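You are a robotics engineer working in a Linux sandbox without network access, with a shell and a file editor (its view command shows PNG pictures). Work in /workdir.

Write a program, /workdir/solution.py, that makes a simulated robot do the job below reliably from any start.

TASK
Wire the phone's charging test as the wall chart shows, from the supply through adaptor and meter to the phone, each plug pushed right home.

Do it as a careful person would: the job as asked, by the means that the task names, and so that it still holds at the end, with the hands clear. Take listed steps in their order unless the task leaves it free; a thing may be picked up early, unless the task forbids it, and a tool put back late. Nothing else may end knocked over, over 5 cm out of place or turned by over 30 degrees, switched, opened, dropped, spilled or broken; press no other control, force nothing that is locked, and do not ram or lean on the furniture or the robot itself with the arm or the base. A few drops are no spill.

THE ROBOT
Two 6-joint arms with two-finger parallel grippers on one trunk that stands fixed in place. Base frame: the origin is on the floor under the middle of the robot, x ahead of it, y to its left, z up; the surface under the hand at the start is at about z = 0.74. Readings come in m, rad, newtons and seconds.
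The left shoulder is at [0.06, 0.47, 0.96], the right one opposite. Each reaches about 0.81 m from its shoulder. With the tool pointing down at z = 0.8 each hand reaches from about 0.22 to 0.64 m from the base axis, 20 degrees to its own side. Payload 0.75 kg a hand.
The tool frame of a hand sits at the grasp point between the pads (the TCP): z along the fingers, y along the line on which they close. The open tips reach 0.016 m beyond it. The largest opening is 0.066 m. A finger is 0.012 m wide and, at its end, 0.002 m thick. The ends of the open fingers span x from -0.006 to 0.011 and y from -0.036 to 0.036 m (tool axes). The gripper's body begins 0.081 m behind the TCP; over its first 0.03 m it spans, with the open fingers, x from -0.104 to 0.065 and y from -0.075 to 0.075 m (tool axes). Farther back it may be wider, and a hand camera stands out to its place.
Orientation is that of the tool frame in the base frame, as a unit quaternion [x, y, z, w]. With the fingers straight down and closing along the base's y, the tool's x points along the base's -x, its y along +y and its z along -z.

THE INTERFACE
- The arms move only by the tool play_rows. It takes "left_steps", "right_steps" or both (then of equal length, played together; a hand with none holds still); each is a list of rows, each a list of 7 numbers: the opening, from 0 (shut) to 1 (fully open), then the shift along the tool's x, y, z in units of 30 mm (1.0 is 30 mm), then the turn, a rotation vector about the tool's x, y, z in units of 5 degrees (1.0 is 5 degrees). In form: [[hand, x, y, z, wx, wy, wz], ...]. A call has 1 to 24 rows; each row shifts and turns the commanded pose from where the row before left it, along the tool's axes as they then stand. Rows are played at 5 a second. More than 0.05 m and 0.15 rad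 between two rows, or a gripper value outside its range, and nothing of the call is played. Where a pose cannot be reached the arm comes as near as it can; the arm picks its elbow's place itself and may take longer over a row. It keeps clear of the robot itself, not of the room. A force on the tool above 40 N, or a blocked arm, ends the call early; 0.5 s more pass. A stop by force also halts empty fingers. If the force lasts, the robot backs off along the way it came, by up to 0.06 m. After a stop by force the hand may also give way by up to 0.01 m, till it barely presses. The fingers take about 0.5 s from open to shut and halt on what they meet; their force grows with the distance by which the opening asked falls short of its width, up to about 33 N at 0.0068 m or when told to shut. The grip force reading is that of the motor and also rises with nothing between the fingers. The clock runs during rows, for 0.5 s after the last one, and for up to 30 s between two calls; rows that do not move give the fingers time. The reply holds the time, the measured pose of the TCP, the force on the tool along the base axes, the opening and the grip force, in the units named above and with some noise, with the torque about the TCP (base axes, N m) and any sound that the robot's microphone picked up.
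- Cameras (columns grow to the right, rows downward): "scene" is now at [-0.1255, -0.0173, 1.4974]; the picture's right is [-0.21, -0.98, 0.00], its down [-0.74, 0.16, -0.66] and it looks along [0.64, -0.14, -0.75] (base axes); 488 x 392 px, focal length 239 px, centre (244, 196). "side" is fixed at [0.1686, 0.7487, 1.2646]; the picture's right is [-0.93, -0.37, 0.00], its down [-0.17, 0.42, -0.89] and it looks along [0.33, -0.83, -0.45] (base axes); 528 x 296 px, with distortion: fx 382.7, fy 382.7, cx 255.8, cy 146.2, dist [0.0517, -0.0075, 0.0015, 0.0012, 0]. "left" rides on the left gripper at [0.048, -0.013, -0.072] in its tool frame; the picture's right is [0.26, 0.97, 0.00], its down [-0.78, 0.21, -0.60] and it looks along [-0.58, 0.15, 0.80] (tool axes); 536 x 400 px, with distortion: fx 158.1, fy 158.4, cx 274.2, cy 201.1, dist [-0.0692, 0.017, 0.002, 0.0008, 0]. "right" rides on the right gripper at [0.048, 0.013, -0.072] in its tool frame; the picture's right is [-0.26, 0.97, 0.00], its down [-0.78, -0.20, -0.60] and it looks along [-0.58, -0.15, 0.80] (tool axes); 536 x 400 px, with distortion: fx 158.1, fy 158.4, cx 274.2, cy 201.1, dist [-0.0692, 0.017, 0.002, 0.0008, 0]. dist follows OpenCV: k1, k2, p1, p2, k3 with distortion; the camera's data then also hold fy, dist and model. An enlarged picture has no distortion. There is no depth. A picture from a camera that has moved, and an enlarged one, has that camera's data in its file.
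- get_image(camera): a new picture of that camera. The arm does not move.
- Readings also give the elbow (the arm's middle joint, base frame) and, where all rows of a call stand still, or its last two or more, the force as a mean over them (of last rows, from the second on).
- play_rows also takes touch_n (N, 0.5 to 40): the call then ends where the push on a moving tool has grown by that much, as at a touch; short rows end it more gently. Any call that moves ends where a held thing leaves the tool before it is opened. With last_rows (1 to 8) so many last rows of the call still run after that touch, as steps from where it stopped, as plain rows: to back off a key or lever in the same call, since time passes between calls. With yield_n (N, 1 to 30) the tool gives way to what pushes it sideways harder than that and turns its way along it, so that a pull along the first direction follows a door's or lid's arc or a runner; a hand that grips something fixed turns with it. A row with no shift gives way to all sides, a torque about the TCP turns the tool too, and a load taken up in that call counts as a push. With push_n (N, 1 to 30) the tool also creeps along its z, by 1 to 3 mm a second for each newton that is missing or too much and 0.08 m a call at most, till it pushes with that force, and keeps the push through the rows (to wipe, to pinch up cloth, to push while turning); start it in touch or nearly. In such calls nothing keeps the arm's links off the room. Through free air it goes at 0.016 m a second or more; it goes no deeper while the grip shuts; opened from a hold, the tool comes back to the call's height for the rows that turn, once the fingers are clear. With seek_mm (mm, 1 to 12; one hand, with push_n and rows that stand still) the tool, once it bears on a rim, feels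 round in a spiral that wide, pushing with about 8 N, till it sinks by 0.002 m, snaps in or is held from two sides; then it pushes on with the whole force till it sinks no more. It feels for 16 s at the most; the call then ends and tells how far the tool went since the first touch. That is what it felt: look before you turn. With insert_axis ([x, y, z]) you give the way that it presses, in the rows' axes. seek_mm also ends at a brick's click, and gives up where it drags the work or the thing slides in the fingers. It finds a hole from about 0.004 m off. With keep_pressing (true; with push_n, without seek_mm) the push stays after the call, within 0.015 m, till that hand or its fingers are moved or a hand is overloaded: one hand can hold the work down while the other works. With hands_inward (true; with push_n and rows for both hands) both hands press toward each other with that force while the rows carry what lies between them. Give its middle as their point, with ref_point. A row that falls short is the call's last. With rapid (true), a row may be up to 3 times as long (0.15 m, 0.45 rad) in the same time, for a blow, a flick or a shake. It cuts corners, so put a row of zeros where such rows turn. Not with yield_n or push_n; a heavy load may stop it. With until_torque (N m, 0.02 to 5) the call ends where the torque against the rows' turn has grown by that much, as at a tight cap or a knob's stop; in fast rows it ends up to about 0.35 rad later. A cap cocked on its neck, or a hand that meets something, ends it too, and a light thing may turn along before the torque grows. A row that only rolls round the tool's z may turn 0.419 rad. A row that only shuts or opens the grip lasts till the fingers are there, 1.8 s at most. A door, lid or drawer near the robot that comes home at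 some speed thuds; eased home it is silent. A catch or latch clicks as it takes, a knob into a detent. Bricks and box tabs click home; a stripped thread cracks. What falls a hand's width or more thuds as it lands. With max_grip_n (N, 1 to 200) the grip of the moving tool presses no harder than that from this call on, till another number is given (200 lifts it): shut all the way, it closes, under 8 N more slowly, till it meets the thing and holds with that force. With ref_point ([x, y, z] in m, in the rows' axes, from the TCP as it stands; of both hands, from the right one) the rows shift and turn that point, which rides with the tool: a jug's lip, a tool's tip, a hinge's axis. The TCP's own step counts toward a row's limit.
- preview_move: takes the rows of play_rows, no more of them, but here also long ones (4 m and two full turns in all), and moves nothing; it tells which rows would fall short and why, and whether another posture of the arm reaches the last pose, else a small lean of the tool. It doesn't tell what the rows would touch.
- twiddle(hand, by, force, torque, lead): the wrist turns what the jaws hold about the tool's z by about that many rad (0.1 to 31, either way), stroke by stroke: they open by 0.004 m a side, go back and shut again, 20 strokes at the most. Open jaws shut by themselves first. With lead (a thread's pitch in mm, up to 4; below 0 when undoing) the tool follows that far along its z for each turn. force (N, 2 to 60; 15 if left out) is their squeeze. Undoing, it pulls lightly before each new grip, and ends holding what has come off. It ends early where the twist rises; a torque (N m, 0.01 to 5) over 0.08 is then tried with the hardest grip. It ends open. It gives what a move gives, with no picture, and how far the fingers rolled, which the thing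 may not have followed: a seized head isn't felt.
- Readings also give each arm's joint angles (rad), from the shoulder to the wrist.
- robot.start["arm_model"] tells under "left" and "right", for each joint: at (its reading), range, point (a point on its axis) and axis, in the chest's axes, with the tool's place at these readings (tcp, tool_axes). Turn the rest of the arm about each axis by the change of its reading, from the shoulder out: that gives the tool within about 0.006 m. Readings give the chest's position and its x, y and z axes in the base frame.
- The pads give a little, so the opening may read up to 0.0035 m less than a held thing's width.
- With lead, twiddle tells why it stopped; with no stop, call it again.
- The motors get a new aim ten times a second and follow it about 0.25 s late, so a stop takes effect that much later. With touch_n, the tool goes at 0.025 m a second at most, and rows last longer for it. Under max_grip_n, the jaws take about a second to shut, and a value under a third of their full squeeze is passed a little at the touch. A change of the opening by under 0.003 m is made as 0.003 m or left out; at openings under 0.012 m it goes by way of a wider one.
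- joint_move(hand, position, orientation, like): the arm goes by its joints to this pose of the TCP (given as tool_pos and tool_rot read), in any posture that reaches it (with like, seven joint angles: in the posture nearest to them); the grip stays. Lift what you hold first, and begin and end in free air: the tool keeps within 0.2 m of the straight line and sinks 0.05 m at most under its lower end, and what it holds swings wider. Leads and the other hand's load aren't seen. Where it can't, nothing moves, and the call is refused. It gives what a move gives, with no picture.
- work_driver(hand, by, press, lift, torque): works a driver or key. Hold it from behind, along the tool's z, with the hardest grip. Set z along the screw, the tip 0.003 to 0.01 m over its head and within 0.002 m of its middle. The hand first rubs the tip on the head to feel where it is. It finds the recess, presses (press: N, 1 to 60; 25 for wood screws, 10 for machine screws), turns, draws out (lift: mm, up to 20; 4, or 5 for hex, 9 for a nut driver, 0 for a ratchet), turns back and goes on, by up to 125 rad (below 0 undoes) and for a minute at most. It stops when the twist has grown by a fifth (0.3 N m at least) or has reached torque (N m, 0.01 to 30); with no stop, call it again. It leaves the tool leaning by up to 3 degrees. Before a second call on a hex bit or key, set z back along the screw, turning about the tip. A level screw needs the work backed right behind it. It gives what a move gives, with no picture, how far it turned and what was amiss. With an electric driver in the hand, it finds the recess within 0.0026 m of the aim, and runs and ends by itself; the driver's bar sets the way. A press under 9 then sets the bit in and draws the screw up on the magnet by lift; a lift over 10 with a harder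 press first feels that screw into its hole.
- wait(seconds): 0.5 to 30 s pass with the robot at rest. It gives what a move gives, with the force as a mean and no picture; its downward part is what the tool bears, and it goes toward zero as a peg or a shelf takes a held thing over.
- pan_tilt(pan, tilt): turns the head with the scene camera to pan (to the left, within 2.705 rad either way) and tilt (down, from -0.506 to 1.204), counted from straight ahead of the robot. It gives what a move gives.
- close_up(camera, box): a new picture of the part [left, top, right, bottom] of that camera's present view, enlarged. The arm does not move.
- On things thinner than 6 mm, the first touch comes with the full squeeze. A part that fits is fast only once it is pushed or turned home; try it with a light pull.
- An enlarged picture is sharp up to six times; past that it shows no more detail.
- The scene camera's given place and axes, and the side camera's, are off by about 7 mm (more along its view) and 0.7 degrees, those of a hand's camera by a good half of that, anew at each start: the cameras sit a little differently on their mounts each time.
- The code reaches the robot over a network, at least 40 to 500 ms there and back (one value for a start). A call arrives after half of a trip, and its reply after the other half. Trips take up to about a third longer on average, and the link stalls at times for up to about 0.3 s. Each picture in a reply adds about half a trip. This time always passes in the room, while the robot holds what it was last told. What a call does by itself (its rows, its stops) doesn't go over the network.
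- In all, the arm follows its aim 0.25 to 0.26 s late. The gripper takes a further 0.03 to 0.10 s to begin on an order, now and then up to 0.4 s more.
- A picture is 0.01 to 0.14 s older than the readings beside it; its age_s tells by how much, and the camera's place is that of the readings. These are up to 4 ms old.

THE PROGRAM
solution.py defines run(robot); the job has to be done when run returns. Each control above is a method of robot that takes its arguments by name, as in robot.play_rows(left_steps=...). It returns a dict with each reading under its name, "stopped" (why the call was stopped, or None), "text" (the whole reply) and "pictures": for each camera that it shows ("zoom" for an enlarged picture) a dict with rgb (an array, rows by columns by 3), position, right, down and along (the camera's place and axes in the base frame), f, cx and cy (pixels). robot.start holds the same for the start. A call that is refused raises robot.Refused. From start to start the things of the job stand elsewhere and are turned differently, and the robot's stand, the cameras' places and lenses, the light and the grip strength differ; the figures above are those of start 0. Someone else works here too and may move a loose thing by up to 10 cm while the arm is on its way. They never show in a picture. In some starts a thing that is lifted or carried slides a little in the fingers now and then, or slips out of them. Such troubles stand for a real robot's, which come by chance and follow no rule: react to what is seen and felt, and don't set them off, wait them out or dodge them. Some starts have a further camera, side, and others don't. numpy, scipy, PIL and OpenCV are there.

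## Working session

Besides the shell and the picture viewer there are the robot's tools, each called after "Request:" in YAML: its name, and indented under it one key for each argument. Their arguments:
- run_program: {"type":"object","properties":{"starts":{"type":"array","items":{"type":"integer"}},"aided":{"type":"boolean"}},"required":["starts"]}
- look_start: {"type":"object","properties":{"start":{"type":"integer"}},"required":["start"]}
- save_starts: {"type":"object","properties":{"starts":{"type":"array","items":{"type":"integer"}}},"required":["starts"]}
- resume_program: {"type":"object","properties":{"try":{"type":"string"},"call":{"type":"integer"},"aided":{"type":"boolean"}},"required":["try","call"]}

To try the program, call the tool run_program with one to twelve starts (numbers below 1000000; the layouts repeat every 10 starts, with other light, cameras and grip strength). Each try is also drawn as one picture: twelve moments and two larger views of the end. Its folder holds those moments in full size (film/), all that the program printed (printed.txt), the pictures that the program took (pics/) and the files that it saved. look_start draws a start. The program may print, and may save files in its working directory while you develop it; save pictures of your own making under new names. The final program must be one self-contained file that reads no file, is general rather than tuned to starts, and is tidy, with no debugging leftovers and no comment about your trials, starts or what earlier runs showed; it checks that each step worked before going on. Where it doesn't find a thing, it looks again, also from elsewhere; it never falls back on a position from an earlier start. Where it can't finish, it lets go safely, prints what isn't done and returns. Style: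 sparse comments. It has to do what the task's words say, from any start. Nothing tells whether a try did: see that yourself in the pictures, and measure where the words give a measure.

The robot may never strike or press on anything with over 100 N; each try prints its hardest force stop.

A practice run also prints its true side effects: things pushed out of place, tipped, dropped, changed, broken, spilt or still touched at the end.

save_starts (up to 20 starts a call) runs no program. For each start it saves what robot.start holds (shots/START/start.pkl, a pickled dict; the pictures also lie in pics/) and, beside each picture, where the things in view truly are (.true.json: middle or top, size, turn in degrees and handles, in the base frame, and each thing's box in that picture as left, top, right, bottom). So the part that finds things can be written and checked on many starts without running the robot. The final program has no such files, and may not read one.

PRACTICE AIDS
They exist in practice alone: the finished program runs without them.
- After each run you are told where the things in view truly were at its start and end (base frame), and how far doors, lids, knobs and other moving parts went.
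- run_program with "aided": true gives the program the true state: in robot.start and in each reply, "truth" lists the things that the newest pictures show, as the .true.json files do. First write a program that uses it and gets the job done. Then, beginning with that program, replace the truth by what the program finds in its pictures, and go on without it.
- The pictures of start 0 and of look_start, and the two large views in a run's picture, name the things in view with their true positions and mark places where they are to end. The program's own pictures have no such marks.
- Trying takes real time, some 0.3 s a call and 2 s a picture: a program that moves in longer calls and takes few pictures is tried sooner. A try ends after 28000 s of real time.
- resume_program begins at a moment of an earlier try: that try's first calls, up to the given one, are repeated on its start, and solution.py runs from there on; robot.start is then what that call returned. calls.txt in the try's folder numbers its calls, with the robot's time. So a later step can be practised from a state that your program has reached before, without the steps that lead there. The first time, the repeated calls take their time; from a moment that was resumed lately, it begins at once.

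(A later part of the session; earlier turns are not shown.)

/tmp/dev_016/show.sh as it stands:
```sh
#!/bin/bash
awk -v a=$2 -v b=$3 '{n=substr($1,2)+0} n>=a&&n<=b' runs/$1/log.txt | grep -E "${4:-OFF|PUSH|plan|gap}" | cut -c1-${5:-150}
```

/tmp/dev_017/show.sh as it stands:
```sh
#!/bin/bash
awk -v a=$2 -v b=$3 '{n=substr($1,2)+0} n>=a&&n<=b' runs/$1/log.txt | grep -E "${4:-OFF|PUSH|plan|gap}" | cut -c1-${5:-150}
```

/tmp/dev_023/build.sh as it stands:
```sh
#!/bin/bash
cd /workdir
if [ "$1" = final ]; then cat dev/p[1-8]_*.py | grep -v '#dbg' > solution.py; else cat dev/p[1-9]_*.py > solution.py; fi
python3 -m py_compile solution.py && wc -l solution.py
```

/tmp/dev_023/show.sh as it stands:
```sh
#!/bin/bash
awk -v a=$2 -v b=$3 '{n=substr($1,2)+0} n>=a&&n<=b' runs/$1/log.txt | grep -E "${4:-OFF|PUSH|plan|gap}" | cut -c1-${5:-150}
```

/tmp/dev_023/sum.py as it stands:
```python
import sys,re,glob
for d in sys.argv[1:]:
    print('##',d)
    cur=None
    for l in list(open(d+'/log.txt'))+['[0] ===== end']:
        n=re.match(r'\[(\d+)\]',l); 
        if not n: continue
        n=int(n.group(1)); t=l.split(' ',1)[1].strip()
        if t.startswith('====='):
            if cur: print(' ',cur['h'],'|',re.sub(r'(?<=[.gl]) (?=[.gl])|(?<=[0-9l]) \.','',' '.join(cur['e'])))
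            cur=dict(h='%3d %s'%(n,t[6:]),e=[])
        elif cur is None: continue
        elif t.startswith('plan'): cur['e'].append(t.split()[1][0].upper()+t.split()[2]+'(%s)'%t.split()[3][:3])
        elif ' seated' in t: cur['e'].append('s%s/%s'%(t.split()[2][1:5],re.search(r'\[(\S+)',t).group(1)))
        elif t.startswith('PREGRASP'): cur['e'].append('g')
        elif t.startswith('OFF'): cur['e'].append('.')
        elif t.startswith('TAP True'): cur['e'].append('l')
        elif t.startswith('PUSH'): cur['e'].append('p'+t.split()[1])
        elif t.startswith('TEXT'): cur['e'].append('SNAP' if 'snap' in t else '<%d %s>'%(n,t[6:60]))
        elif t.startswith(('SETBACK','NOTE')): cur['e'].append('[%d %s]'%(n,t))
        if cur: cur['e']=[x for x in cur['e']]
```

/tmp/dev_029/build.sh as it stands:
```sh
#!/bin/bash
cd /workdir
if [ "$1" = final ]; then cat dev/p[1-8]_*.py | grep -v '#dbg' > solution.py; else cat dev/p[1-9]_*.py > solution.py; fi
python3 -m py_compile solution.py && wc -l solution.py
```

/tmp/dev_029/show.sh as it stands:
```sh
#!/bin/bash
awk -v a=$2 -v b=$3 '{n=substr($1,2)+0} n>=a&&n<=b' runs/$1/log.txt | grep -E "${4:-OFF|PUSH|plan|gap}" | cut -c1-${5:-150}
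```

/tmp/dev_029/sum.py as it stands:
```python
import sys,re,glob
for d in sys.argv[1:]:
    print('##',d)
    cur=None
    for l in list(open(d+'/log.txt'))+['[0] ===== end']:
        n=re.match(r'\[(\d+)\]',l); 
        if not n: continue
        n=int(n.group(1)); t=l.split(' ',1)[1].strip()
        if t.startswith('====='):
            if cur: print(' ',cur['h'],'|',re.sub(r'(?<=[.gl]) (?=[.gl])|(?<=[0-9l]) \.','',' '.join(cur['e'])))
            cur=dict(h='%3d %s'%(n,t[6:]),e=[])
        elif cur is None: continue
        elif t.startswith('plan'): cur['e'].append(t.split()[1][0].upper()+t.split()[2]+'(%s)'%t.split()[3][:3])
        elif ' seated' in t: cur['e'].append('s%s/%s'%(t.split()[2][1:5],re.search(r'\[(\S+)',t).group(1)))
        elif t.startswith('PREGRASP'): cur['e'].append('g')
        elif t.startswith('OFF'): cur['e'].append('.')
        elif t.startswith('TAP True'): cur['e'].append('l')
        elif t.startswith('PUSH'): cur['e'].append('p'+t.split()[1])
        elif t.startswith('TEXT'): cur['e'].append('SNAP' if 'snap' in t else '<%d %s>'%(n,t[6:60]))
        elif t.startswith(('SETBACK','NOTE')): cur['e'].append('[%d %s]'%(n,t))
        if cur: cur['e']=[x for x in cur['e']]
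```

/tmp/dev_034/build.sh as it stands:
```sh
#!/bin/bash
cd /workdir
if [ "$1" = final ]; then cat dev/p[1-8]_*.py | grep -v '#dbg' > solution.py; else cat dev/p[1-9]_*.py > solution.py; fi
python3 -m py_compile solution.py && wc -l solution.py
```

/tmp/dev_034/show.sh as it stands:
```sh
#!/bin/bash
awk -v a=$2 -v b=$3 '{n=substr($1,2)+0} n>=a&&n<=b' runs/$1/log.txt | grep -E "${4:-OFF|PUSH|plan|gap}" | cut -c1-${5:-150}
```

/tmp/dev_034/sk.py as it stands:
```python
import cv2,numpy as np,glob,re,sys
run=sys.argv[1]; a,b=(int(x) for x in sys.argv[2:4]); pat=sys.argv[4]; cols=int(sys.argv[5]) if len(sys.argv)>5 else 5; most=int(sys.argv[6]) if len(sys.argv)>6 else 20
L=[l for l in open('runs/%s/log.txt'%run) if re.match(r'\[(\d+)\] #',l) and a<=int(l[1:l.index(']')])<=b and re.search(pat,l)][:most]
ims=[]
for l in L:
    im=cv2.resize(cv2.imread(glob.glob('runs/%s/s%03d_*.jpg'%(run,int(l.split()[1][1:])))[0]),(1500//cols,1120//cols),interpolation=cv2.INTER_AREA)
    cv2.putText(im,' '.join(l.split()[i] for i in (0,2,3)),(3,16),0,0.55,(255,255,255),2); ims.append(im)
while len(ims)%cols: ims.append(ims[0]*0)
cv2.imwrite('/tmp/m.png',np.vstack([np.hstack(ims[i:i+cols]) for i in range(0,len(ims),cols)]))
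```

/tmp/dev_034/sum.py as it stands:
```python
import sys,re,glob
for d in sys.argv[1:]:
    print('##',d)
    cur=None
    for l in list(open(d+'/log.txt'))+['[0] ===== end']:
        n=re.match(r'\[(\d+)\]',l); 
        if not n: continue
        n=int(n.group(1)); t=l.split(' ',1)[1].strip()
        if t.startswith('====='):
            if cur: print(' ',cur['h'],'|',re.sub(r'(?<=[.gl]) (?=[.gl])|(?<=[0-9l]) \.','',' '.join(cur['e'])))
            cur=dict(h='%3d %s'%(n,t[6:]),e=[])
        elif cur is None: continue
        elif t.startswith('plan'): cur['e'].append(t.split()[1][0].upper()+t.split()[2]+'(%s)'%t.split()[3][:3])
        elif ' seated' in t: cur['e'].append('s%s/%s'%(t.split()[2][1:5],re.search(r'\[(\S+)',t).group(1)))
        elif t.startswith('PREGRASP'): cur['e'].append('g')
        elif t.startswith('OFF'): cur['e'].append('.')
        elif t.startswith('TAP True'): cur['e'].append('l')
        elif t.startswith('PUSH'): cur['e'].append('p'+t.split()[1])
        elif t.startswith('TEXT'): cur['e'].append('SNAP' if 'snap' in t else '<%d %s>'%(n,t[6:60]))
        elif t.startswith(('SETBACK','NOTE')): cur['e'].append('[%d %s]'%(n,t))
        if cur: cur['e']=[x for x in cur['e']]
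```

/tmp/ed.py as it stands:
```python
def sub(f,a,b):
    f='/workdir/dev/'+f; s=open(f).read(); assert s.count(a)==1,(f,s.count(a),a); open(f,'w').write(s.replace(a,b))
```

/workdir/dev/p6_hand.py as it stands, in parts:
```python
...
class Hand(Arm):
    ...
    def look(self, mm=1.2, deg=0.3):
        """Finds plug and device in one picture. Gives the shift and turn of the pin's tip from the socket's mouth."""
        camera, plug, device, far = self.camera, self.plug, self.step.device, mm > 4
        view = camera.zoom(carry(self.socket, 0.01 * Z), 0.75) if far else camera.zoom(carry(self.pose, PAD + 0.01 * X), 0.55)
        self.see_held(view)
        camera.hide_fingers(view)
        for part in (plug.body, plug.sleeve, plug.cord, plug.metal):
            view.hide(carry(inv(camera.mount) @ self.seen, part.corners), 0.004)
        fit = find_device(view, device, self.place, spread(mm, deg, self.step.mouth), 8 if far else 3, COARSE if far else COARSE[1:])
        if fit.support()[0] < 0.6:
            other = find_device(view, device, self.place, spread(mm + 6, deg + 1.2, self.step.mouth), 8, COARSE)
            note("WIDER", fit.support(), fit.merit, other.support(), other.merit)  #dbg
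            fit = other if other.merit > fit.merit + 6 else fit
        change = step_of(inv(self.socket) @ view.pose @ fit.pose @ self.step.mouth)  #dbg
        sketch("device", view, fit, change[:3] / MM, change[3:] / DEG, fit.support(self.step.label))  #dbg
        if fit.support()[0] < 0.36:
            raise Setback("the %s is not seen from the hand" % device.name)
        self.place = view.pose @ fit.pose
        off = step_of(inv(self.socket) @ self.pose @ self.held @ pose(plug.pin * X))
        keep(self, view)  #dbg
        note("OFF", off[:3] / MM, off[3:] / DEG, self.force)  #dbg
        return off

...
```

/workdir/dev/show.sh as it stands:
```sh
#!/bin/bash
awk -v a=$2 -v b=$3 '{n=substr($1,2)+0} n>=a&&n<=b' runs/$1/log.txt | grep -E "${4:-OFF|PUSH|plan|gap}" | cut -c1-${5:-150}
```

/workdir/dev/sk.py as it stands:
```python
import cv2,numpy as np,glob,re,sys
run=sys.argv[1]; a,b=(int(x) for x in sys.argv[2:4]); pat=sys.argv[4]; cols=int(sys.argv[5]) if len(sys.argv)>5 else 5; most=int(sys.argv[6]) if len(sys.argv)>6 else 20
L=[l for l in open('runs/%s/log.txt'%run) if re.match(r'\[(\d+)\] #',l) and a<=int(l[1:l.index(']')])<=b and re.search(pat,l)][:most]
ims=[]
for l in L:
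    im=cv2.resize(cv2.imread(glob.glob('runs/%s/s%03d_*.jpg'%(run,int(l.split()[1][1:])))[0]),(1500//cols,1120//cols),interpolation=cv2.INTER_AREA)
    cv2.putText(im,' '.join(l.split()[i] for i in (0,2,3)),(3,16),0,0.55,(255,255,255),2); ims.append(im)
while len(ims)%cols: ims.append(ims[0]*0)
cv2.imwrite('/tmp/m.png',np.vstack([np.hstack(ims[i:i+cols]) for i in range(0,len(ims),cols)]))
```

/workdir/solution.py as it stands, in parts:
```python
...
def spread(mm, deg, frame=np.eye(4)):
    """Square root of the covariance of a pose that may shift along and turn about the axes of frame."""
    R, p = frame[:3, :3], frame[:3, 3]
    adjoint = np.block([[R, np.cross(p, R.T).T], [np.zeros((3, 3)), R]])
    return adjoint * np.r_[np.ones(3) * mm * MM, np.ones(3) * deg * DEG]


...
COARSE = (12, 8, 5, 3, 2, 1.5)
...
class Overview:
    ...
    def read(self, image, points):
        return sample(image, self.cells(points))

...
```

View /tmp/m.png

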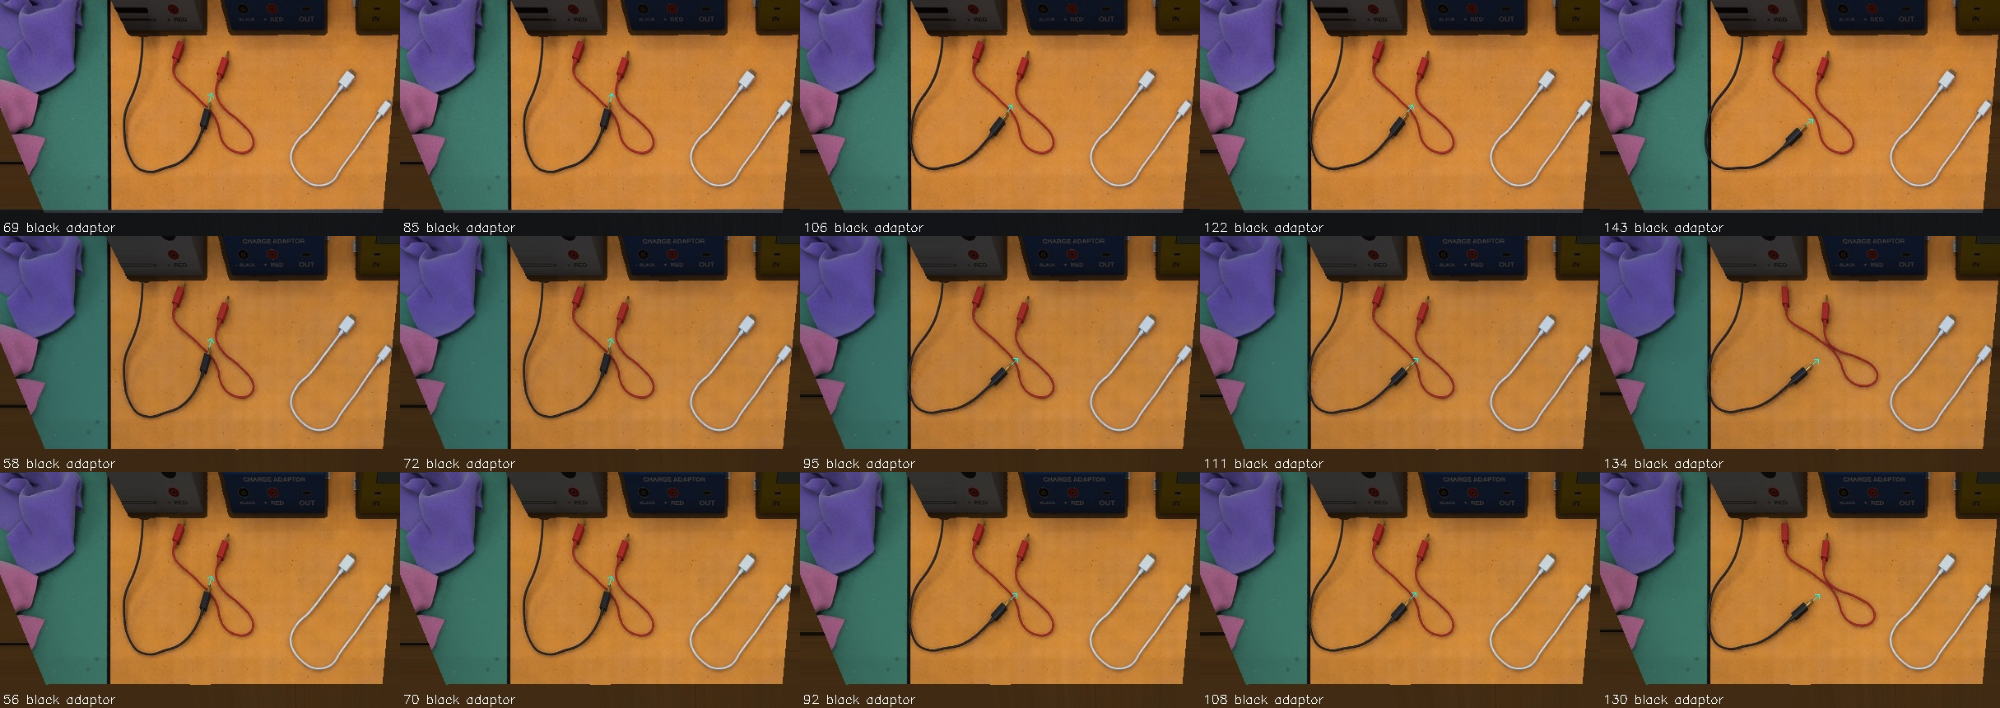

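```bash
cd /workdir && python3 - <<'E'
exec(open('/tmp/ed.py').read())
sub('p6_hand.py', "spread(mm + 6, deg + 1.2, self.step.mouth), 8, COARSE)", "spread(1.7 * mm + 5, deg + 1.2, self.step.mouth), 8, COARSE)")
E
dev/build.sh && cp -r dev /tmp/dev_039 && python3 -c "import ast;ast.parse(open('solution.py').read())"
```

```text
1870 solution.py
```

Request:
run_program:
  starts: [101,102,103,104,105,106,107,108,109,110,111,112]

```text
start 101: the program ran to its end; ended at 759 s after 446 calls; force stops 0; side effects: none; picture: runs/039_start101/film.png
truly, at the start (base frame, m): black lead middle [0.273, 0.124, 0.743]; black test plug middle [0.392, 0.148, 0.745], turned -98.0 degrees; black test plug middle [0.381, 0.069, 0.745], turned -98.0 degrees; red lead middle [0.361, -0.029, 0.743]; red test plug middle [0.464, 0.036, 0.745], turned -76.0 degrees; red test plug middle [0.483, -0.041, 0.745], turned -76.0 degrees; white lead middle [0.325, -0.245, 0.742]; white wide plug middle [0.424, -0.179, 0.744], turned -76.0 degrees; white narrow plug middle [0.443, -0.257, 0.744], turned -76.0 degrees; green lead middle [0.322, -0.383, 0.742]; green wide plug middle [0.43, -0.335, 0.744], turned -85.0 degrees; green narrow plug middle [0.436, -0.414, 0.744], turned -85.0 degrees
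truly, at the end (base frame, m): black lead middle [0.412, 0.113, 0.759]; black test plug middle [0.519, 0.192, 0.782], turned -90.0 degrees; black test plug middle [0.519, 0.03, 0.782], turned -90.0 degrees; red lead middle [0.41, 0.064, 0.762]; red test plug middle [0.519, 0.142, 0.782], turned -90.0 degrees; red test plug middle [0.519, -0.017, 0.782], turned -90.0 degrees; white lead middle [0.41, -0.127, 0.761]; white wide plug middle [0.518, -0.073, 0.782], turned -90.0 degrees; white narrow plug middle [0.517, -0.187, 0.782], turned -90.0 degrees; green lead middle [0.411, -0.313, 0.761]; green wide plug middle [0.518, -0.247, 0.782], turned -90.0 degrees; green narrow plug middle [0.517, -0.382, 0.782], turned -90.0 degrees
black test plug into adaptor -: the left arm is stopped: stopped in row 8 (left hand): the held thing left the tool; the commanded pose is now the measured one
black test plug into adaptor -: the red cord is in the way
red test plug into supply +: the black cord is in the way
All eight plugs are home.

start 102: the program ran to its end; ended at 624 s after 379 calls; force stops 0; side effects: none; picture: runs/039_start102/film.png
truly, at the start (base frame, m): black lead middle [0.316, 0.26, 0.743]; black test plug middle [0.417, 0.329, 0.745], turned -74.0 degrees; black test plug middle [0.437, 0.252, 0.745], turned -77.0 degrees; red lead middle [0.319, 0.166, 0.744]; red test plug middle [0.441, 0.178, 0.745], turned -102.0 degrees; red test plug middle [0.42, 0.1, 0.745], turned -108.0 degrees; white lead middle [0.371, 0.063, 0.742]; white wide plug middle [0.489, 0.074, 0.744], turned -103.0 degrees; white narrow plug middle [0.468, -0.003, 0.744], turned -104.0 degrees; green lead middle [0.38, -0.149, 0.742]; green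 wide plug middle [0.486, -0.097, 0.744], turned -84.0 degrees; green narrow plug middle [0.494, -0.177, 0.744], turned -84.0 degrees; purple lens cloth middle [0.543, 0.59, 0.754], its own corners [[0.569, 0.624, 0.741], [0.53, 0.704, 0.741], [0.405, 0.6, 0.757], [0.522, 0.539, 0.741]], 44% lying open; pink polishing cloth middle [0.339, 0.656, 0.758], its own corners [[0.343, 0.576, 0.741], [0.279, 0.67, 0.741], [0.308, 0.767, 0.752], [0.385, 0.603, 0.741]], 38% lying open
truly, at the end (base frame, m): black lead middle [0.411, 0.313, 0.761]; black test plug middle [0.519, 0.393, 0.782], turned -90.0 degrees; black test plug middle [0.519, 0.23, 0.782], turned -90.0 degrees; red lead middle [0.41, 0.264, 0.762]; red test plug middle [0.519, 0.343, 0.782], turned -90.0 degrees; red test plug middle [0.519, 0.183, 0.782], turned -90.0 degrees; white lead middle [0.41, 0.073, 0.762]; white wide plug middle [0.517, 0.128, 0.782], turned -90.0 degrees; white narrow plug middle [0.517, 0.013, 0.782], turned -90.0 degrees; green lead middle [0.411, -0.113, 0.761]; green wide plug middle [0.518, -0.048, 0.782], turned -90.0 degrees; green narrow plug middle [0.517, -0.183, 0.782], turned -90.0 degrees
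red test plug into adaptor +: the white cord is in the way
All eight plugs are home.

start 103: the program ran to its end; ended at 1191 s after 533 calls; force stops 0; side effects: none; picture: runs/039_start103/film.png
truly, at the start (base frame, m): black lead middle [0.251, 0.127, 0.743]; black test plug middle [0.329, 0.22, 0.745], turned -59.0 degrees; black test plug middle [0.37, 0.151, 0.745], turned -59.0 degrees; red lead middle [0.341, 0.048, 0.744]; red test plug middle [0.443, 0.116, 0.745], turned -75.0 degrees; red test plug middle [0.463, 0.039, 0.745], turned -75.0 degrees; white lead middle [0.27, -0.028, 0.743]; white wide plug middle [0.388, -0.023, 0.745], turned -107.0 degrees; white narrow plug middle [0.364, -0.099, 0.744], turned -108.0 degrees; green lead middle [0.365, -0.315, 0.742]; green wide plug middle [0.473, -0.266, 0.744], turned -86.0 degrees; green narrow plug middle [0.478, -0.346, 0.744], turned -86.0 degrees; purple lens cloth middle [0.543, 0.49, 0.754], its own corners [[0.569, 0.524, 0.741], [0.53, 0.604, 0.741], [0.405, 0.5, 0.757], [0.523, 0.439, 0.741]], 44% lying open; pink polishing cloth middle [0.34, 0.556, 0.758], its own corners [[0.343, 0.475, 0.741], [0.279, 0.569, 0.741], [0.308, 0.667, 0.752], [0.385, 0.503, 0.741]], 38% lying open
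truly, at the end (base frame, m): black lead middle [0.411, 0.213, 0.761]; black test plug middle [0.519, 0.292, 0.782], turned -90.0 degrees; black test plug middle [0.519, 0.13, 0.782], turned -90.0 degrees; red lead middle [0.411, 0.162, 0.761]; red test plug middle [0.519, 0.242, 0.782], turned -90.0 degrees; red test plug middle [0.519, 0.083, 0.782], turned -90.0 degrees; white lead middle [0.41, -0.031, 0.761]; white wide plug middle [0.518, 0.028, 0.782], turned -90.0 degrees; white narrow plug middle [0.517, -0.088, 0.782], turned -90.0 degrees; green lead middle [0.411, -0.213, 0.761]; green wide plug middle [0.518, -0.148, 0.782], turned -90.0 degrees; green narrow plug middle [0.517, -0.283, 0.782], turned -90.0 degrees
white wide plug into adaptor OUT: the red cord is in the way
white wide plug into adaptor OUT: the red cord is in the way
white wide plug into adaptor OUT: the red cord is in the way
white wide plug into adaptor OUT: the red cord is in the way
All eight plugs are home.

start 104: the program ran to its end; ended at 599 s after 371 calls; force stops 0; side effects: none; picture: runs/039_start104/film.png
truly, at the start (base frame, m): black lead middle [0.281, 0.27, 0.743]; black test plug middle [0.402, 0.275, 0.745], turned -106.0 degrees; black test plug middle [0.38, 0.199, 0.746], turned -106.0 degrees; red lead middle [0.383, 0.18, 0.743]; red test plug middle [0.494, 0.244, 0.745], turned -110.0 degrees; red test plug middle [0.466, 0.168, 0.745], turned -110.0 degrees; white lead middle [0.327, -0.006, 0.742]; white wide plug middle [0.44, -0.042, 0.744], turned -127.0 degrees; white narrow plug middle [0.391, -0.105, 0.744], turned -127.0 degrees; green lead middle [0.326, -0.286, 0.742]; green wide plug middle [0.441, -0.256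, 0.744], turned -95.0 degrees; green narrow plug middle [0.433, -0.336, 0.744], turned -95.0 degrees
truly, at the end (base frame, m): black lead middle [0.422, 0.18, 0.765]; black test plug middle [0.519, 0.292, 0.782], turned -90.0 degrees; black test plug middle [0.519, 0.129, 0.782], turned -90.0 degrees; red lead middle [0.421, 0.145, 0.761]; red test plug middle [0.519, 0.242, 0.782], turned -90.0 degrees; red test plug middle [0.519, 0.083, 0.782], turned -91.0 degrees; white lead middle [0.41, -0.026, 0.761]; white wide plug middle [0.518, 0.028, 0.782], turned -90.0 degrees; white narrow plug middle [0.517, -0.088, 0.782], turned -90.0 degrees; green lead middle [0.411, -0.212, 0.761]; green wide plug middle [0.518, -0.147, 0.782], turned -90.0 degrees; green narrow plug middle [0.517, -0.283, 0.782], turned -90.0 degrees
black test plug into adaptor -: the red cord is in the way
All eight plugs are home.

start 105: the program ran to its end; ended at 550 s after 333 calls; force stops 0; side effects: none; picture: runs/039_start105/film.png
truly, at the start (base frame, m): black lead middle [0.254, 0.143, 0.743]; black test plug middle [0.375, 0.16, 0.745], turned -101.0 degrees; black test plug middle [0.359, 0.081, 0.745], turned -101.0 degrees; red lead middle [0.343, 0.041, 0.744]; red test plug middle [0.459, 0.067, 0.745], turned -94.0 degrees; red test plug middle [0.453, -0.013, 0.745], turned -94.0 degrees; white lead middle [0.338, -0.167, 0.743]; white wide plug middle [0.414, -0.074, 0.744], turned -60.0 degrees; white narrow plug middle [0.451, -0.145, 0.744], turned -60.0 degrees; green lead middle [0.386, -0.232, 0.743]; green wide plug middle [0.505, -0.232, 0.744], turned -110.0 degrees; green narrow plug middle [0.478, -0.307, 0.744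], turned -110.0 degrees
truly, at the end (base frame, m): black lead middle [0.411, 0.213, 0.761]; black test plug middle [0.519, 0.293, 0.782], turned -90.0 degrees; black test plug middle [0.519, 0.13, 0.782], turned -90.0 degrees; red lead middle [0.413, 0.151, 0.769]; red test plug middle [0.519, 0.083, 0.782], turned 90.0 degrees; red test plug middle [0.519, 0.243, 0.782], turned -90.0 degrees; white lead middle [0.414, -0.052, 0.761]; white wide plug middle [0.517, 0.027, 0.782], turned -90.0 degrees; white narrow plug middle [0.517, -0.088, 0.782], turned -90.0 degrees; green lead middle [0.42, -0.184, 0.763]; green wide plug middle [0.518, -0.147, 0.782], turned -90.0 degrees; green narrow plug middle [0.517, -0.282, 0.782], turned -90.0 degrees
All eight plugs are home.

start 106: the program ran to its end; ended at 606 s after 350 calls; force stops 0; side effects: none; picture: runs/039_start106/film.png
truly, at the start (base frame, m): black lead middle [0.28, 0.224, 0.743]; black test plug middle [0.354, 0.321, 0.745], turned -56.0 degrees; black test plug middle [0.399, 0.254, 0.745], turned -56.0 degrees; red lead middle [0.292, 0.093, 0.743]; red test plug middle [0.363, 0.191, 0.745], turned -54.0 degrees; red test plug middle [0.41, 0.126, 0.745], turned -58.0 degrees; white lead middle [0.296, -0.015, 0.742]; white wide plug middle [0.377, 0.062, 0.744], turned -63.0 degrees; white narrow plug middle [0.415, 0.005, 0.744], turned -67.0 degrees; green lead middle [0.255, -0.158, 0.742]; green wide plug middle [0.372, -0.182, 0.744], turned -122.0 degrees; green narrow plug middle [0.329, -0.25, 0.744], turned -122.0 degrees; purple lens cloth middle [0.493, 0.54, 0.754], its own corners [[0.519, 0.574, 0.741], [0.48, 0.654, 0.741], [0.355, 0.55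, 0.757], [0.472, 0.489, 0.741]], 44% lying open; pink polishing cloth middle [0.289, 0.606, 0.758], its own corners [[0.293, 0.526, 0.741], [0.229, 0.62, 0.741], [0.258, 0.717, 0.752], [0.335, 0.553, 0.741]], 38% lying open
truly, at the end (base frame, m): black lead middle [0.371, 0.259, 0.776]; black test plug middle [0.469, 0.18, 0.782], turned -90.0 degrees; black test plug middle [0.468, 0.343, 0.782], turned -90.0 degrees; red lead middle [0.361, 0.216, 0.762]; red test plug middle [0.469, 0.293, 0.782], turned -90.0 degrees; red test plug middle [0.469, 0.133, 0.782], turned -90.0 degrees; white lead middle [0.36, 0.024, 0.761]; white wide plug middle [0.467, 0.078, 0.782], turned -90.0 degrees; white narrow plug middle [0.467, -0.037, 0.782], turned -90.0 degrees; green lead middle [0.361, -0.162, 0.761]; green wide plug middle [0.468, -0.097, 0.782], turned -90.0 degrees; green narrow plug middle [0.467, -0.232, 0.782], turned -90.0 degrees
All eight plugs are home.

start 107: the program ran to its end; ended at 603 s after 360 calls; force stops 0; side effects: none; picture: runs/039_start107/film.png
truly, at the start (base frame, m): black lead middle [0.257, 0.297, 0.743]; black test plug middle [0.358, 0.365, 0.745], turned -75.0 degrees; black test plug middle [0.378, 0.288, 0.745], turned -75.0 degrees; red lead middle [0.361, 0.116, 0.743]; red test plug middle [0.467, 0.176, 0.745], turned -79.0 degrees; red test plug middle [0.482, 0.098, 0.745], turned -79.0 degrees; white lead middle [0.281, 0.061, 0.743]; white wide plug middle [0.392, 0.103, 0.745], turned -89.0 degrees; white narrow plug middle [0.393, 0.023, 0.744], turned -89.0 degrees; green lead middle [0.353, -0.055, 0.742]; green wide plug middle [0.472, -0.061, 0.744], turned -113.0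 degrees; green narrow plug middle [0.44, -0.134, 0.744], turned -113.0 degrees
truly, at the end (base frame, m): black lead middle [0.411, 0.313, 0.761]; black test plug middle [0.519, 0.393, 0.782], turned -90.0 degrees; black test plug middle [0.519, 0.23, 0.782], turned -90.0 degrees; red lead middle [0.41, 0.263, 0.762]; red test plug middle [0.519, 0.343, 0.782], turned -90.0 degrees; red test plug middle [0.519, 0.183, 0.782], turned -90.0 degrees; white lead middle [0.41, 0.073, 0.761]; white wide plug middle [0.517, 0.128, 0.782], turned -90.0 degrees; white narrow plug middle [0.517, 0.013, 0.782], turned -90.0 degrees; green lead middle [0.411, -0.113, 0.761]; green wide plug middle [0.518, -0.047, 0.782], turned -90.0 degrees; green narrow plug middle [0.517, -0.182, 0.782], turned -90.0 degrees
All eight plugs are home.

start 108: the program ran to its end; ended at 568 s after 332 calls; force stops 0; side effects: none; picture: runs/039_start108/film.png
truly, at the start (base frame, m): black lead middle [0.255, 0.072, 0.743]; black test plug middle [0.37, 0.113, 0.745], turned -89.0 degrees; black test plug middle [0.371, 0.033, 0.745], turned -89.0 degrees; red lead middle [0.3, -0.11, 0.743]; red test plug middle [0.389, -0.027, 0.745], turned -64.0 degrees; red test plug middle [0.423, -0.102, 0.746], turned -75.0 degrees; white lead middle [0.29, -0.137, 0.743]; white wide plug middle [0.407, -0.165, 0.744], turned -124.0 degrees; white narrow plug middle [0.36, -0.23, 0.744], turned -123.0 degrees; green lead middle [0.389, -0.458, 0.742]; green wide plug middle [0.474, -0.375, 0.744], turned -65.0 degrees; green narrow plug middle [0.507, -0.448, 0.744], turned -65.0 degrees
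truly, at the end (base frame, m): black lead middle [0.411, 0.113, 0.761]; black test plug middle [0.519, 0.192, 0.782], turned -90.0 degrees; black test plug middle [0.519, 0.03, 0.782], turned -90.0 degrees; red lead middle [0.413, 0.051, 0.761]; red test plug middle [0.519, 0.142, 0.782], turned -90.0 degrees; red test plug middle [0.519, -0.018, 0.782], turned -90.0 degrees; white lead middle [0.424, -0.091, 0.764]; white wide plug middle [0.518, -0.073, 0.782], turned -90.0 degrees; white narrow plug middle [0.517, -0.188, 0.782], turned -90.0 degrees; green lead middle [0.411, -0.313, 0.761]; green wide plug middle [0.517, -0.248, 0.782], turned -90.0 degrees; green narrow plug middle [0.517, -0.383, 0.782], turned -90.0 degrees
All eight plugs are home.

start 109: the program ran to its end; ended at 579 s after 344 calls; force stops 0; side effects: none; picture: runs/039_start109/film.png
truly, at the start (base frame, m): black lead middle [0.293, 0.303, 0.743]; black test plug middle [0.387, 0.381, 0.745], turned -70.0 degrees; black test plug middle [0.415, 0.306, 0.745], turned -70.0 degrees; red lead middle [0.335, 0.111, 0.743]; red test plug middle [0.43, 0.188, 0.745], turned -70.0 degrees; red test plug middle [0.457, 0.113, 0.745], turned -70.0 degrees; white lead middle [0.265, -0.002, 0.742]; white wide plug middle [0.375, 0.041, 0.744], turned -89.0 degrees; white narrow plug middle [0.376, -0.039, 0.744], turned -89.0 degrees; green lead middle [0.341, -0.038, 0.743]; green wide plug middle [0.46, -0.033, 0.744], turned -107.0 degrees; green narrow plug middle [0.435, -0.11, 0.744], turned -107.0 degrees
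truly, at the end (base frame, m): black lead middle [0.411, 0.313, 0.761]; black test plug middle [0.519, 0.393, 0.782], turned -90.0 degrees; black test plug middle [0.519, 0.23, 0.782], turned -90.0 degrees; red lead middle [0.41, 0.264, 0.762]; red test plug middle [0.519, 0.343, 0.782], turned -90.0 degrees; red test plug middle [0.519, 0.183, 0.782], turned -90.0 degrees; white lead middle [0.414, 0.047, 0.762]; white wide plug middle [0.517, 0.128, 0.782], turned -90.0 degrees; white narrow plug middle [0.517, 0.013, 0.782], turned -90.0 degrees; green lead middle [0.418, -0.085, 0.764]; green wide plug middle [0.518, -0.047, 0.782], turned -90.0 degrees; green narrow plug middle [0.517, -0.182, 0.782], turned -90.0 degrees; pink polishing cloth middle [0.339, 0.656, 0.758], its own corners [[0.343, 0.576, 0.741], [0.279, 0.67, 0.741], [0.308, 0.767, 0.752], [0.385, 0.603, 0.741]], 38% lying open
All eight plugs are home.

start 110: the program ran to its end; ended at 853 s after 483 calls; force stops 0; side effects: none; picture: runs/039_start110/film.png
truly, at the start (base frame, m): black lead middle [0.261, 0.118, 0.744]; black test plug middle [0.349, 0.214, 0.745], turned -56.0 degrees; black test plug middle [0.375, 0.131, 0.745], turned -60.0 degrees; red lead middle [0.298, 0.027, 0.744]; red test plug middle [0.423, 0.025, 0.745], turned -107.0 degrees; red test plug middle [0.391, -0.05, 0.745], turned -112.0 degrees; white lead middle [0.33, -0.081, 0.742]; white wide plug middle [0.448, -0.077, 0.744], turned -108.0 degrees; white narrow plug middle [0.423, -0.153, 0.744], turned -108.0 degrees; green lead middle [0.263, -0.268, 0.742]; green wide plug middle [0.367, -0.212, 0.744], turned -82.0 degrees; green narrow plug middle [0.378, -0.292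, 0.744], turned -82.0 degrees
truly, at the end (base frame, m): black lead middle [0.361, 0.162, 0.762]; black test plug middle [0.469, 0.243, 0.782], turned -90.0 degrees; black test plug middle [0.469, 0.08, 0.782], turned -90.0 degrees; red lead middle [0.362, 0.119, 0.763]; red test plug middle [0.469, 0.193, 0.782], turned -90.0 degrees; red test plug middle [0.469, 0.033, 0.782], turned -90.0 degrees; white lead middle [0.36, -0.077, 0.761]; white wide plug middle [0.468, -0.022, 0.782], turned -90.0 degrees; white narrow plug middle [0.467, -0.137, 0.782], turned -90.0 degrees; green lead middle [0.361, -0.262, 0.761]; green wide plug middle [0.468, -0.197, 0.782], turned -90.0 degrees; green narrow plug middle [0.467, -0.332, 0.782], turned -90.0 degrees
black test plug into supply -: the supply is not seen from the hand
red test plug into supply +: out of the left hand's reach
red test plug into supply +: the white cord is in the way
red test plug into adaptor +: the white cord is in the way
All eight plugs are home.

start 111: the program ran to its end; ended at 554 s after 337 calls; force stops 0; side effects: none; picture: runs/039_start111/film.png
truly, at the start (base frame, m): black lead middle [0.273, 0.124, 0.743]; black test plug middle [0.392, 0.148, 0.745], turned -98.0 degrees; black test plug middle [0.381, 0.069, 0.745], turned -98.0 degrees; red lead middle [0.361, -0.029, 0.743]; red test plug middle [0.464, 0.036, 0.745], turned -76.0 degrees; red test plug middle [0.483, -0.041, 0.745], turned -76.0 degrees; white lead middle [0.325, -0.245, 0.742]; white wide plug middle [0.424, -0.179, 0.744], turned -76.0 degrees; white narrow plug middle [0.443, -0.257, 0.744], turned -76.0 degrees; green lead middle [0.322, -0.383, 0.742]; green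 wide plug middle [0.43, -0.335, 0.744], turned -85.0 degrees; green narrow plug middle [0.436, -0.414, 0.744], turned -85.0 degrees
truly, at the end (base frame, m): black lead middle [0.417, 0.123, 0.787]; black test plug middle [0.519, 0.192, 0.782], turned -90.0 degrees; black test plug middle [0.519, 0.03, 0.782], turned -90.0 degrees; red lead middle [0.411, 0.064, 0.761]; red test plug middle [0.519, 0.142, 0.782], turned -90.0 degrees; red test plug middle [0.519, -0.018, 0.782], turned -90.0 degrees; white lead middle [0.41, -0.127, 0.761]; white wide plug middle [0.518, -0.073, 0.782], turned -90.0 degrees; white narrow plug middle [0.517, -0.188, 0.782], turned -90.0 degrees; green lead middle [0.411, -0.312, 0.761]; green wide plug middle [0.518, -0.247, 0.782], turned -90.0 degrees; green narrow plug middle [0.517, -0.382, 0.782], turned -90.0 degrees
All eight plugs are home.

start 112: the program ran to its end; ended at 608 s after 373 calls; force stops 0; side effects: none; picture: runs/039_start112/film.png
truly, at the start (base frame, m): black lead middle [0.316, 0.26, 0.743]; black test plug middle [0.417, 0.329, 0.745], turned -74.0 degrees; black test plug middle [0.437, 0.252, 0.745], turned -77.0 degrees; red lead middle [0.319, 0.166, 0.744]; red test plug middle [0.441, 0.178, 0.745], turned -102.0 degrees; red test plug middle [0.42, 0.1, 0.745], turned -108.0 degrees; white lead middle [0.371, 0.063, 0.742]; white wide plug middle [0.489, 0.074, 0.744], turned -103.0 degrees; white narrow plug middle [0.468, -0.003, 0.744], turned -104.0 degrees; green lead middle [0.38, -0.149, 0.742]; green wide plug middle [0.486, -0.097, 0.744], turned -84.0 degrees; green narrow plug middle [0.494, -0.177, 0.744], turned -84.0 degrees; purple lens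 cloth middle [0.543, 0.59, 0.754], its own corners [[0.569, 0.624, 0.741], [0.53, 0.704, 0.741], [0.405, 0.6, 0.757], [0.522, 0.539, 0.741]], 44% lying open; pink polishing cloth middle [0.339, 0.656, 0.758], its own corners [[0.343, 0.576, 0.741], [0.279, 0.67, 0.741], [0.308, 0.767, 0.752], [0.385, 0.603, 0.741]], 38% lying open
truly, at the end (base frame, m): black lead middle [0.411, 0.313, 0.761]; black test plug middle [0.519, 0.393, 0.782], turned -90.0 degrees; black test plug middle [0.519, 0.23, 0.782], turned -90.0 degrees; red lead middle [0.41, 0.264, 0.762]; red test plug middle [0.519, 0.343, 0.782], turned -90.0 degrees; red test plug middle [0.519, 0.183, 0.782], turned -90.0 degrees; white lead middle [0.409, 0.073, 0.761]; white wide plug middle [0.517, 0.128, 0.782], turned -90.0 degrees; white narrow plug middle [0.516, 0.013, 0.782], turned -89.0 degrees; green lead middle [0.411, -0.113, 0.761]; green wide plug middle [0.518, -0.048, 0.782], turned -90.0 degrees; green narrow plug middle [0.517, -0.182, 0.782], turned -90.0 degrees; pink polishing cloth middle [0.339, 0.656, 0.758], its own corners [[0.343, 0.576, 0.741], [0.279, 0.67, 0.741], [0.308, 0.767, 0.752], [0.385, 0.603, 0.741]], 38% lying open
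red test plug into adaptor +: the white cord is in the way
All eight plugs are home.
```

```bash
cd /workdir && dev/odd.sh runs/039* | cut -c1-220 | head -90; cat dev/odd.sh; python3 dev/sum.py runs/039_start112 | cut -c1-200;  python3 dev/sum.py runs/039_start106 | cut -c1-200
```

```text
## runs/039_start101
   57 black test adaptor - | L40/15(1) g <72 stopped in row 8 (left hand): the held thingleft the > [76 SETBACK the left arm is stopped: stopped in row 8 (left hand): the held thingleft the tool; the commanded pose is no
   77 black test adaptor - | L35/15(1.2) gg [92 SETBACK the red cord is in the way] s0.33/-8.9
   93 black test adaptor - | Lshift-black-cord(0.6) g s0.34/-9.6
  156 red test supply + | L40/-15(1.6) g [169 SETBACK the black cord is in the way] s0.31/-9.4
  170 red test supply + | Rshift-red-cord(1.4) g s0.34/-3.20
  314 white narrow meter IN | R40/0(0.1) g....l.l. p8 p11 p14 SNAP p17 p13 s0.87/-0.109
## runs/039_start102
  137 red test adaptor + | L40/0(1.2) g [150 SETBACK the white cord is in the way] s0.41/-8.9
  151 red test adaptor + | Lshift-red-cord(0.8) g s0.4/-8.2
## runs/039_start103
  180 white wide adaptor OUT | L40/0(2.0) g [193 SETBACK the red cord is in the way] s0.48/-5.4
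  194 white wide adaptor OUT | Lshift-white-cord(0.7) g Lshift-white-cord(1.4) g s0.45/-12.3
  230 white wide adaptor OUT | L45/0(1.9) g [243 SETBACK the red cord is in the way] s0.46/-5.2
  244 white wide adaptor OUT | Lshift-white-cord(0.7) g Lshift-white-cord(1.5) g s0.47/-5.6
  279 white wide adaptor OUT | L35/15(2.0) g [292 SETBACK the red cord is in the way] s0.48/-5.5
  293 white wide adaptor OUT | Lshift-white-cord(0.9) g Lshift-white-cord(1.2) gg s0.47/-5.4
  330 white wide adaptor OUT | L40/0(1.8) g [343 SETBACK the red cord is in the way] s0.52/-5.6
  344 white wide adaptor OUT | Lshift-white-cord(0.4) gg s0.49/-5.2
## runs/039_start104
   56 black test adaptor - | L40/0(0.4) g [69 SETBACK the red cord is in the way] s0.48/-9.6
   70 black test adaptor - | Lshift-black-cord(0.3) gg s0.49/-9.5
## runs/039_start105
## runs/039_start106
   61 black test adaptor - | L40/0(0.6) ggg....l. p8 p11 p14 p17 p13 SNAP s0.91/0.550
## runs/039_start107
  103 red test supply + | L50/0(0.6) gg....l. p8 p11 p14 p17 p20 p23 p26 SNAP . p13 s0.88/0.701
## runs/039_start108
  248 green wide meter OUT | R40/0(0.5) g....l. p8 p11 SNAP p14 p13 s0.85/-0.448
## runs/039_start109
   16 black test supply - | L45/0(0.4) gg....l. p8 p11 p14 p17 p13 SNAP s0.93/0.718
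## runs/039_start110
   16 black test supply - | L40/0(0.2) gg. [47 SETBACK the supply is not seen from the hand] s0.35/-6.8
  132 red test supply + | L50/15(1.3) [142 SETBACK out of the left hand's reach] s0.37/-6.3
  143 red test supply + | L35/0(1.9) gg [158 SETBACK the white cord is in the way] s0.38/-6.5
  159 red test supply + | Lshift-red-cord(1.0) gg Lshift-red-cord(1.6) g s0.36/-11.3
  235 red test adaptor + | L40/15(2.8) gg [250 SETBACK the white cord is in the way] s0.35/-6.7
  251 red test adaptor + | Rshift-white-cord(0.8) g s0.36/-6.7
## runs/039_start111
   19 black test supply - | L40/0(0.2) g....l. p8 p11 p14 p17 p13 SNAP s0.83/0.212
## runs/039_start112
  134 red test adaptor + | L45/0(1.5) g [147 SETBACK the white cord is in the way] s0.44/-8.9
  148 red test adaptor + | Lshift-red-cord(0.5) g s0.46/-9.2
  245 white narrow meter IN | L40/0(1.2) g....l. p8 p11 p14l. p8 p11 SNAP s0.80/-0.704
#!/bin/bash
# only the steps that were not plain
python3 dev/sum.py "$@" | grep -vE '^ +[0-9]+ (black|red|white|green) [^|]*\| [LR][0-9]+/-?[0-9]+\([0-9.]+\) g+\.{4,5}(l\.)+( p8(l\.)+)* p8 p11( p14)?( p17)?( p20)?( SNAP \.)? p13 s0\.[789][0-9]*/(-0\.[0-7]|[01]\.)[0-9]*$' | grep -vE 'check \|( s0\.[789][0-9]*/(-0\.[0-7]|[01]\.)[0-9]*){8}$' | cut -c1-330
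## runs/039_start112
   19 black test supply - | L45/0(0.4) g....l. p8 p11 p14 p17 SNAP . p13 s0.91/0.546
   58 black test adaptor - | L40/0(0.3) g....l. p8 p11 p14 SNAP . p13 s0.86/-0.627
   96 red test supply + | L45/0(0.3) g....l. p8 p11 p14 SNAP . p13 s0.86/0.554
  134 red test adaptor + | L45/0(1.5) g [147 SETBACK the white cord is in the way] s0.44/-8.9
  148 red test adaptor + | Lshift-red-cord(0.5) g s0.46/-9.2
  169 red test adaptor + | L45/0(0.3) g....l. p8 p11 p14 p17 SNAP . p13 s0.86/-0.060
  209 white wide adaptor OUT | L40/0(0.2) g....l. p8 p11 SNAP . p13 s0.91/-0.175
  245 white narrow meter IN | L40/0(1.2) g....l. p8 p11 p14l. p8 p11 SNAP s0.80/-0.704
  289 green wide meter OUT | R40/0(0.6) g....l. p8 p11 p14 SNAP . p13 s0.93/-0.015
  327 green narrow phone IN | R40/0(0.1) g....l. p8 p11 p14 SNAP . p13 s0.82/0.047
  365 check | s0.89/0.097 s0.85/-0.446 s0.88/0.427 s0.85/-0.079 s0.92/-0.139 s0.8/-0.734 s0.93/-0.161 s0.83/-0.092
## runs/039_start106
   19 black test supply - | L40/0(0.7) gg....l. p8 p11 p14 p17 SNAP . p13 s0.91/0.147
   61 black test adaptor - | L40/0(0.6) ggg....l. p8 p11 p14 p17 p13 SNAP s0.91/0.550
  105 red test supply + | L40/0(0.3) gg....l. p8 p11 p14 p17 SNAP . p13 s0.88/0.112
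  147 red test adaptor + | L40/15(0.3) g....l. p8 p11 p14 SNAP . p13 s0.89/0.385
  185 white wide adaptor OUT | L40/0(0.5) gg....l. p8 p11 p14 SNAP . p13 s0.90/0.117
  225 white narrow meter IN | R40/0(0.6) g....l. p8l. p8 p11 p14 SNAP . p13 s0.77/-0.002
  268 green wide meter OUT | R40/0(0.2) g....l. p8 p11 SNAP . p13 s0.90/-0.003
  304 green narrow phone IN | R35/0(0.3) g....l. p8 p11 p14 SNAP . p13 s0.82/1.10
  342 check | s0.89/0.050 s0.90/0.677 s0.86/0.265 s0.89/0.499 s0.90/-0.029 s0.77/0.056 s0.91/-0.044 s0.81/1.15
```

```bash
cd /workdir && dev/show.sh 039_start112 262 290 'PUSH|OFF|heard|seated|stop|TAP|held' 160 | head -50; echo; dev/show.sh 039_start110 28 40 'held|device|WIDER|OFF|SETBACK|gap' 160; echo; dev/show.sh 039_start110 132 143 '.' 200 | head -30
```

```text
[264] #132 held (0.835 106) [-0.459 -0.066 0.276] [-0.174 0.051 0.361]
[264] OFF [-18.6 0.8 -0.6] [0.026 -0.612 0.632] [-7.9 12.9 2.5]
[265] TAP False [0.200 0.200]
[266] #134 held (0.853 106) [-0.249 -0.010 0.034] [-0.161 0.302 -0.076]
[266] OFF [-4.7 -0.6 -0.7] [-0.257 0.019 -0.045] [-10.2 13.0 3.3]
[267] TAP False [0.200 0.200]
[268] #136 held (0.87 107) [-0.159 -0.031 0.070] [-0.088 0.030 0.071]
[268] OFF [-3.9 1.2 0.5] [0.013 -0.014 -0.249] [-8.5 12.3 2.7]
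[269] TAP True [0.200 0.200]
[270] #138 held (0.835 106) [-0.110 0.035 -0.137] [-0.127 0.462 0.044]
[270] OFF [1.04 -1.51 -0.19] [-0.096 0.617 -0.021] [-9.9 7.3 4.1]
[270] PUSH 8
[272] #140 held (0.869 105) [0.159 0.003 0.043] [-0.166 -0.308 -0.157]
[272] OFF [1.73 -1.07 -0.16] [0.055 -0.055 -0.254] [-17.7 10.1 6.3]
[272] PUSH 11
[274] #142 held (0.842 107) [-0.118 0.016 0.354] [-0.15 -1.40 0.23]
[274] OFF [1.72 -1.12 -0.22] [-0.01 -1.49 -0.08] [-22.2 12.7 5.7]
[274] PUSH 14
[276] #144 held (0.862 106) [0.026 -0.036 0.495] [-0.13 -2.11 -0.11]
[276] OFF [2.02 -1.13 -0.24] [0.57 -2.46 -0.81] [-28.5 19.9 4.7]
[278] TAP True [0.400 0.200]
[279] #146 held (0.767 107) [-0.120 -0.023 0.170] [-0.056 -0.412 0.010]
[279] OFF [1.20 1.18 -0.11] [0.058 -0.172 -0.444] [-14.2 11.9 2.2]
[279] PUSH 8
[281] #148 held (0.81 107) [-0.027 0.012 0.195] [-0.153 -0.407 0.010]
[281] OFF [3.9 -0.1 0.1] [0.07 -0.83 -0.13] [-20.4 16.1 5.1]
[281] PUSH 11
[283] #150 held (0.787 106) [0.025 0.049 0.112] [-0.118 -0.629 0.100]
[283] OFF [4.7 -0.4 -0.1] [0.40 -0.89 -0.19] [-28.1 20.6 5.6]
[284] TEXT (heard: snap)
[289] #152 seated (0.804 132) 0.989 [-0.704 0.012 0.045] (0.617 284)

[30] gap 9.8 [-0.400 -0.100 -0.300]
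[32] #12 held (0.903 107) [-0.82 -0.03 -1.13] [0.076 0.054 -0.128]
[34] #13 held (0.873 106) [0.062 0.039 0.174] [-0.016 -0.349 0.108]
[34] #14 device (0.803 236) [0.9 5.9 -3.5] [6.0 -2.0 -3.6] (0.765 44)
[34] OFF [-38.0 -0.3 79.1] [-6.5 1.3 3.7] [6.7 -6.6 -4.5]
[37] #15 held (0.869 106) [0.045 -0.039 -0.170] [0.070 0.339 -0.079]
[37] WIDER (0.344 46) -2.58 (0.447 52) 2.44
[37] #16 device (0.344 46) [1.9 -0.6 3.6] [0.94 -0.21 -0.49] (0.0064 12)

[132] #66 seated (0.941 99) 0.976 [-0.457 0.164 -0.050] (0.74 294)
[132] ===== red test supply +
[134] #67 spot (0.871 128) (1.14 1.12) 0.871 [0.424 0.004 0.744] -82.6
[134] #68 spot (0.867 129) (1.14 1.12) 0.867 [0.400 -0.055 0.743] -26.6
[134] beside white 0.166
[134] beside white 81
[134] plan left 50/15 1.3 [0.79 0.77 1.68 -1.28 -0.27 0.89] [0.83 0.61 1.95 1.38 -0.66 -0.86]
[138] #69 sight (0.935 120) [0.5 4.9 -8.5] [9.6 16.5 12.9] []
[142] SETBACK out of the left hand's reach
[143] #70 seated (0.371 98) 0.00015 [-6.3 0.1 -0.1] (0.728 331)
[143] ===== red test supply +
```

```bash
cd /workdir && python3 dev/sk.py 039_start110 32 37 'held|device' 3 6 && cp /tmp/m.png /tmp/m1.png && python3 dev/sk.py 038_start100 28 44 'device' 3 3 && python3 -c "
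import cv2,numpy as np
cv2.imwrite('/tmp/m.png',np.vstack([cv2.imread(f) for f in ('/tmp/m1.png','/tmp/m.png')]))"; dev/show.sh 038_start100 16 45 'plan|held|device|WIDER|OFF|SETBACK|gap' 160; dev/show.sh 039_start110 16 60 'plan' 160
```

```text
[18] plan left 40/0 0.257 [1.09 0.62 1.97 -0.95 0.90 2.42] [0.68 0.49 2.04 -1.51 0.41 2.05]
[30] gap 9.9 [1.8 -4.6 0.0]
[32] #12 held (0.857 102) [-0.58 0.16 1.56] [0.36 -1.30 0.41]
[34] #13 held (0.856 102) [-0.69 0.56 2.41] [3.4 -33.0 1.7]
[34] #14 device (0.843 233) [1.28 2.48 -3.47] [6.0 -1.6 -3.6] (0.721 38)
[34] OFF [-41.3 4.2 88.3] [-5.2 -31.6 5.6] [0.2 -2.0 -7.1]
[44] SETBACK the plug has shifted too far in the fingers
[18] plan left 40/0 0.255 [1.09 0.62 1.98 -0.96 0.90 2.42] [0.68 0.49 2.05 -1.51 0.42 2.06]
[50] plan left 35/0 0.173 [0.97 0.47 2.22 -1.16 0.65 2.35] [0.63 0.48 1.97 -1.10 0.39 1.61]
```

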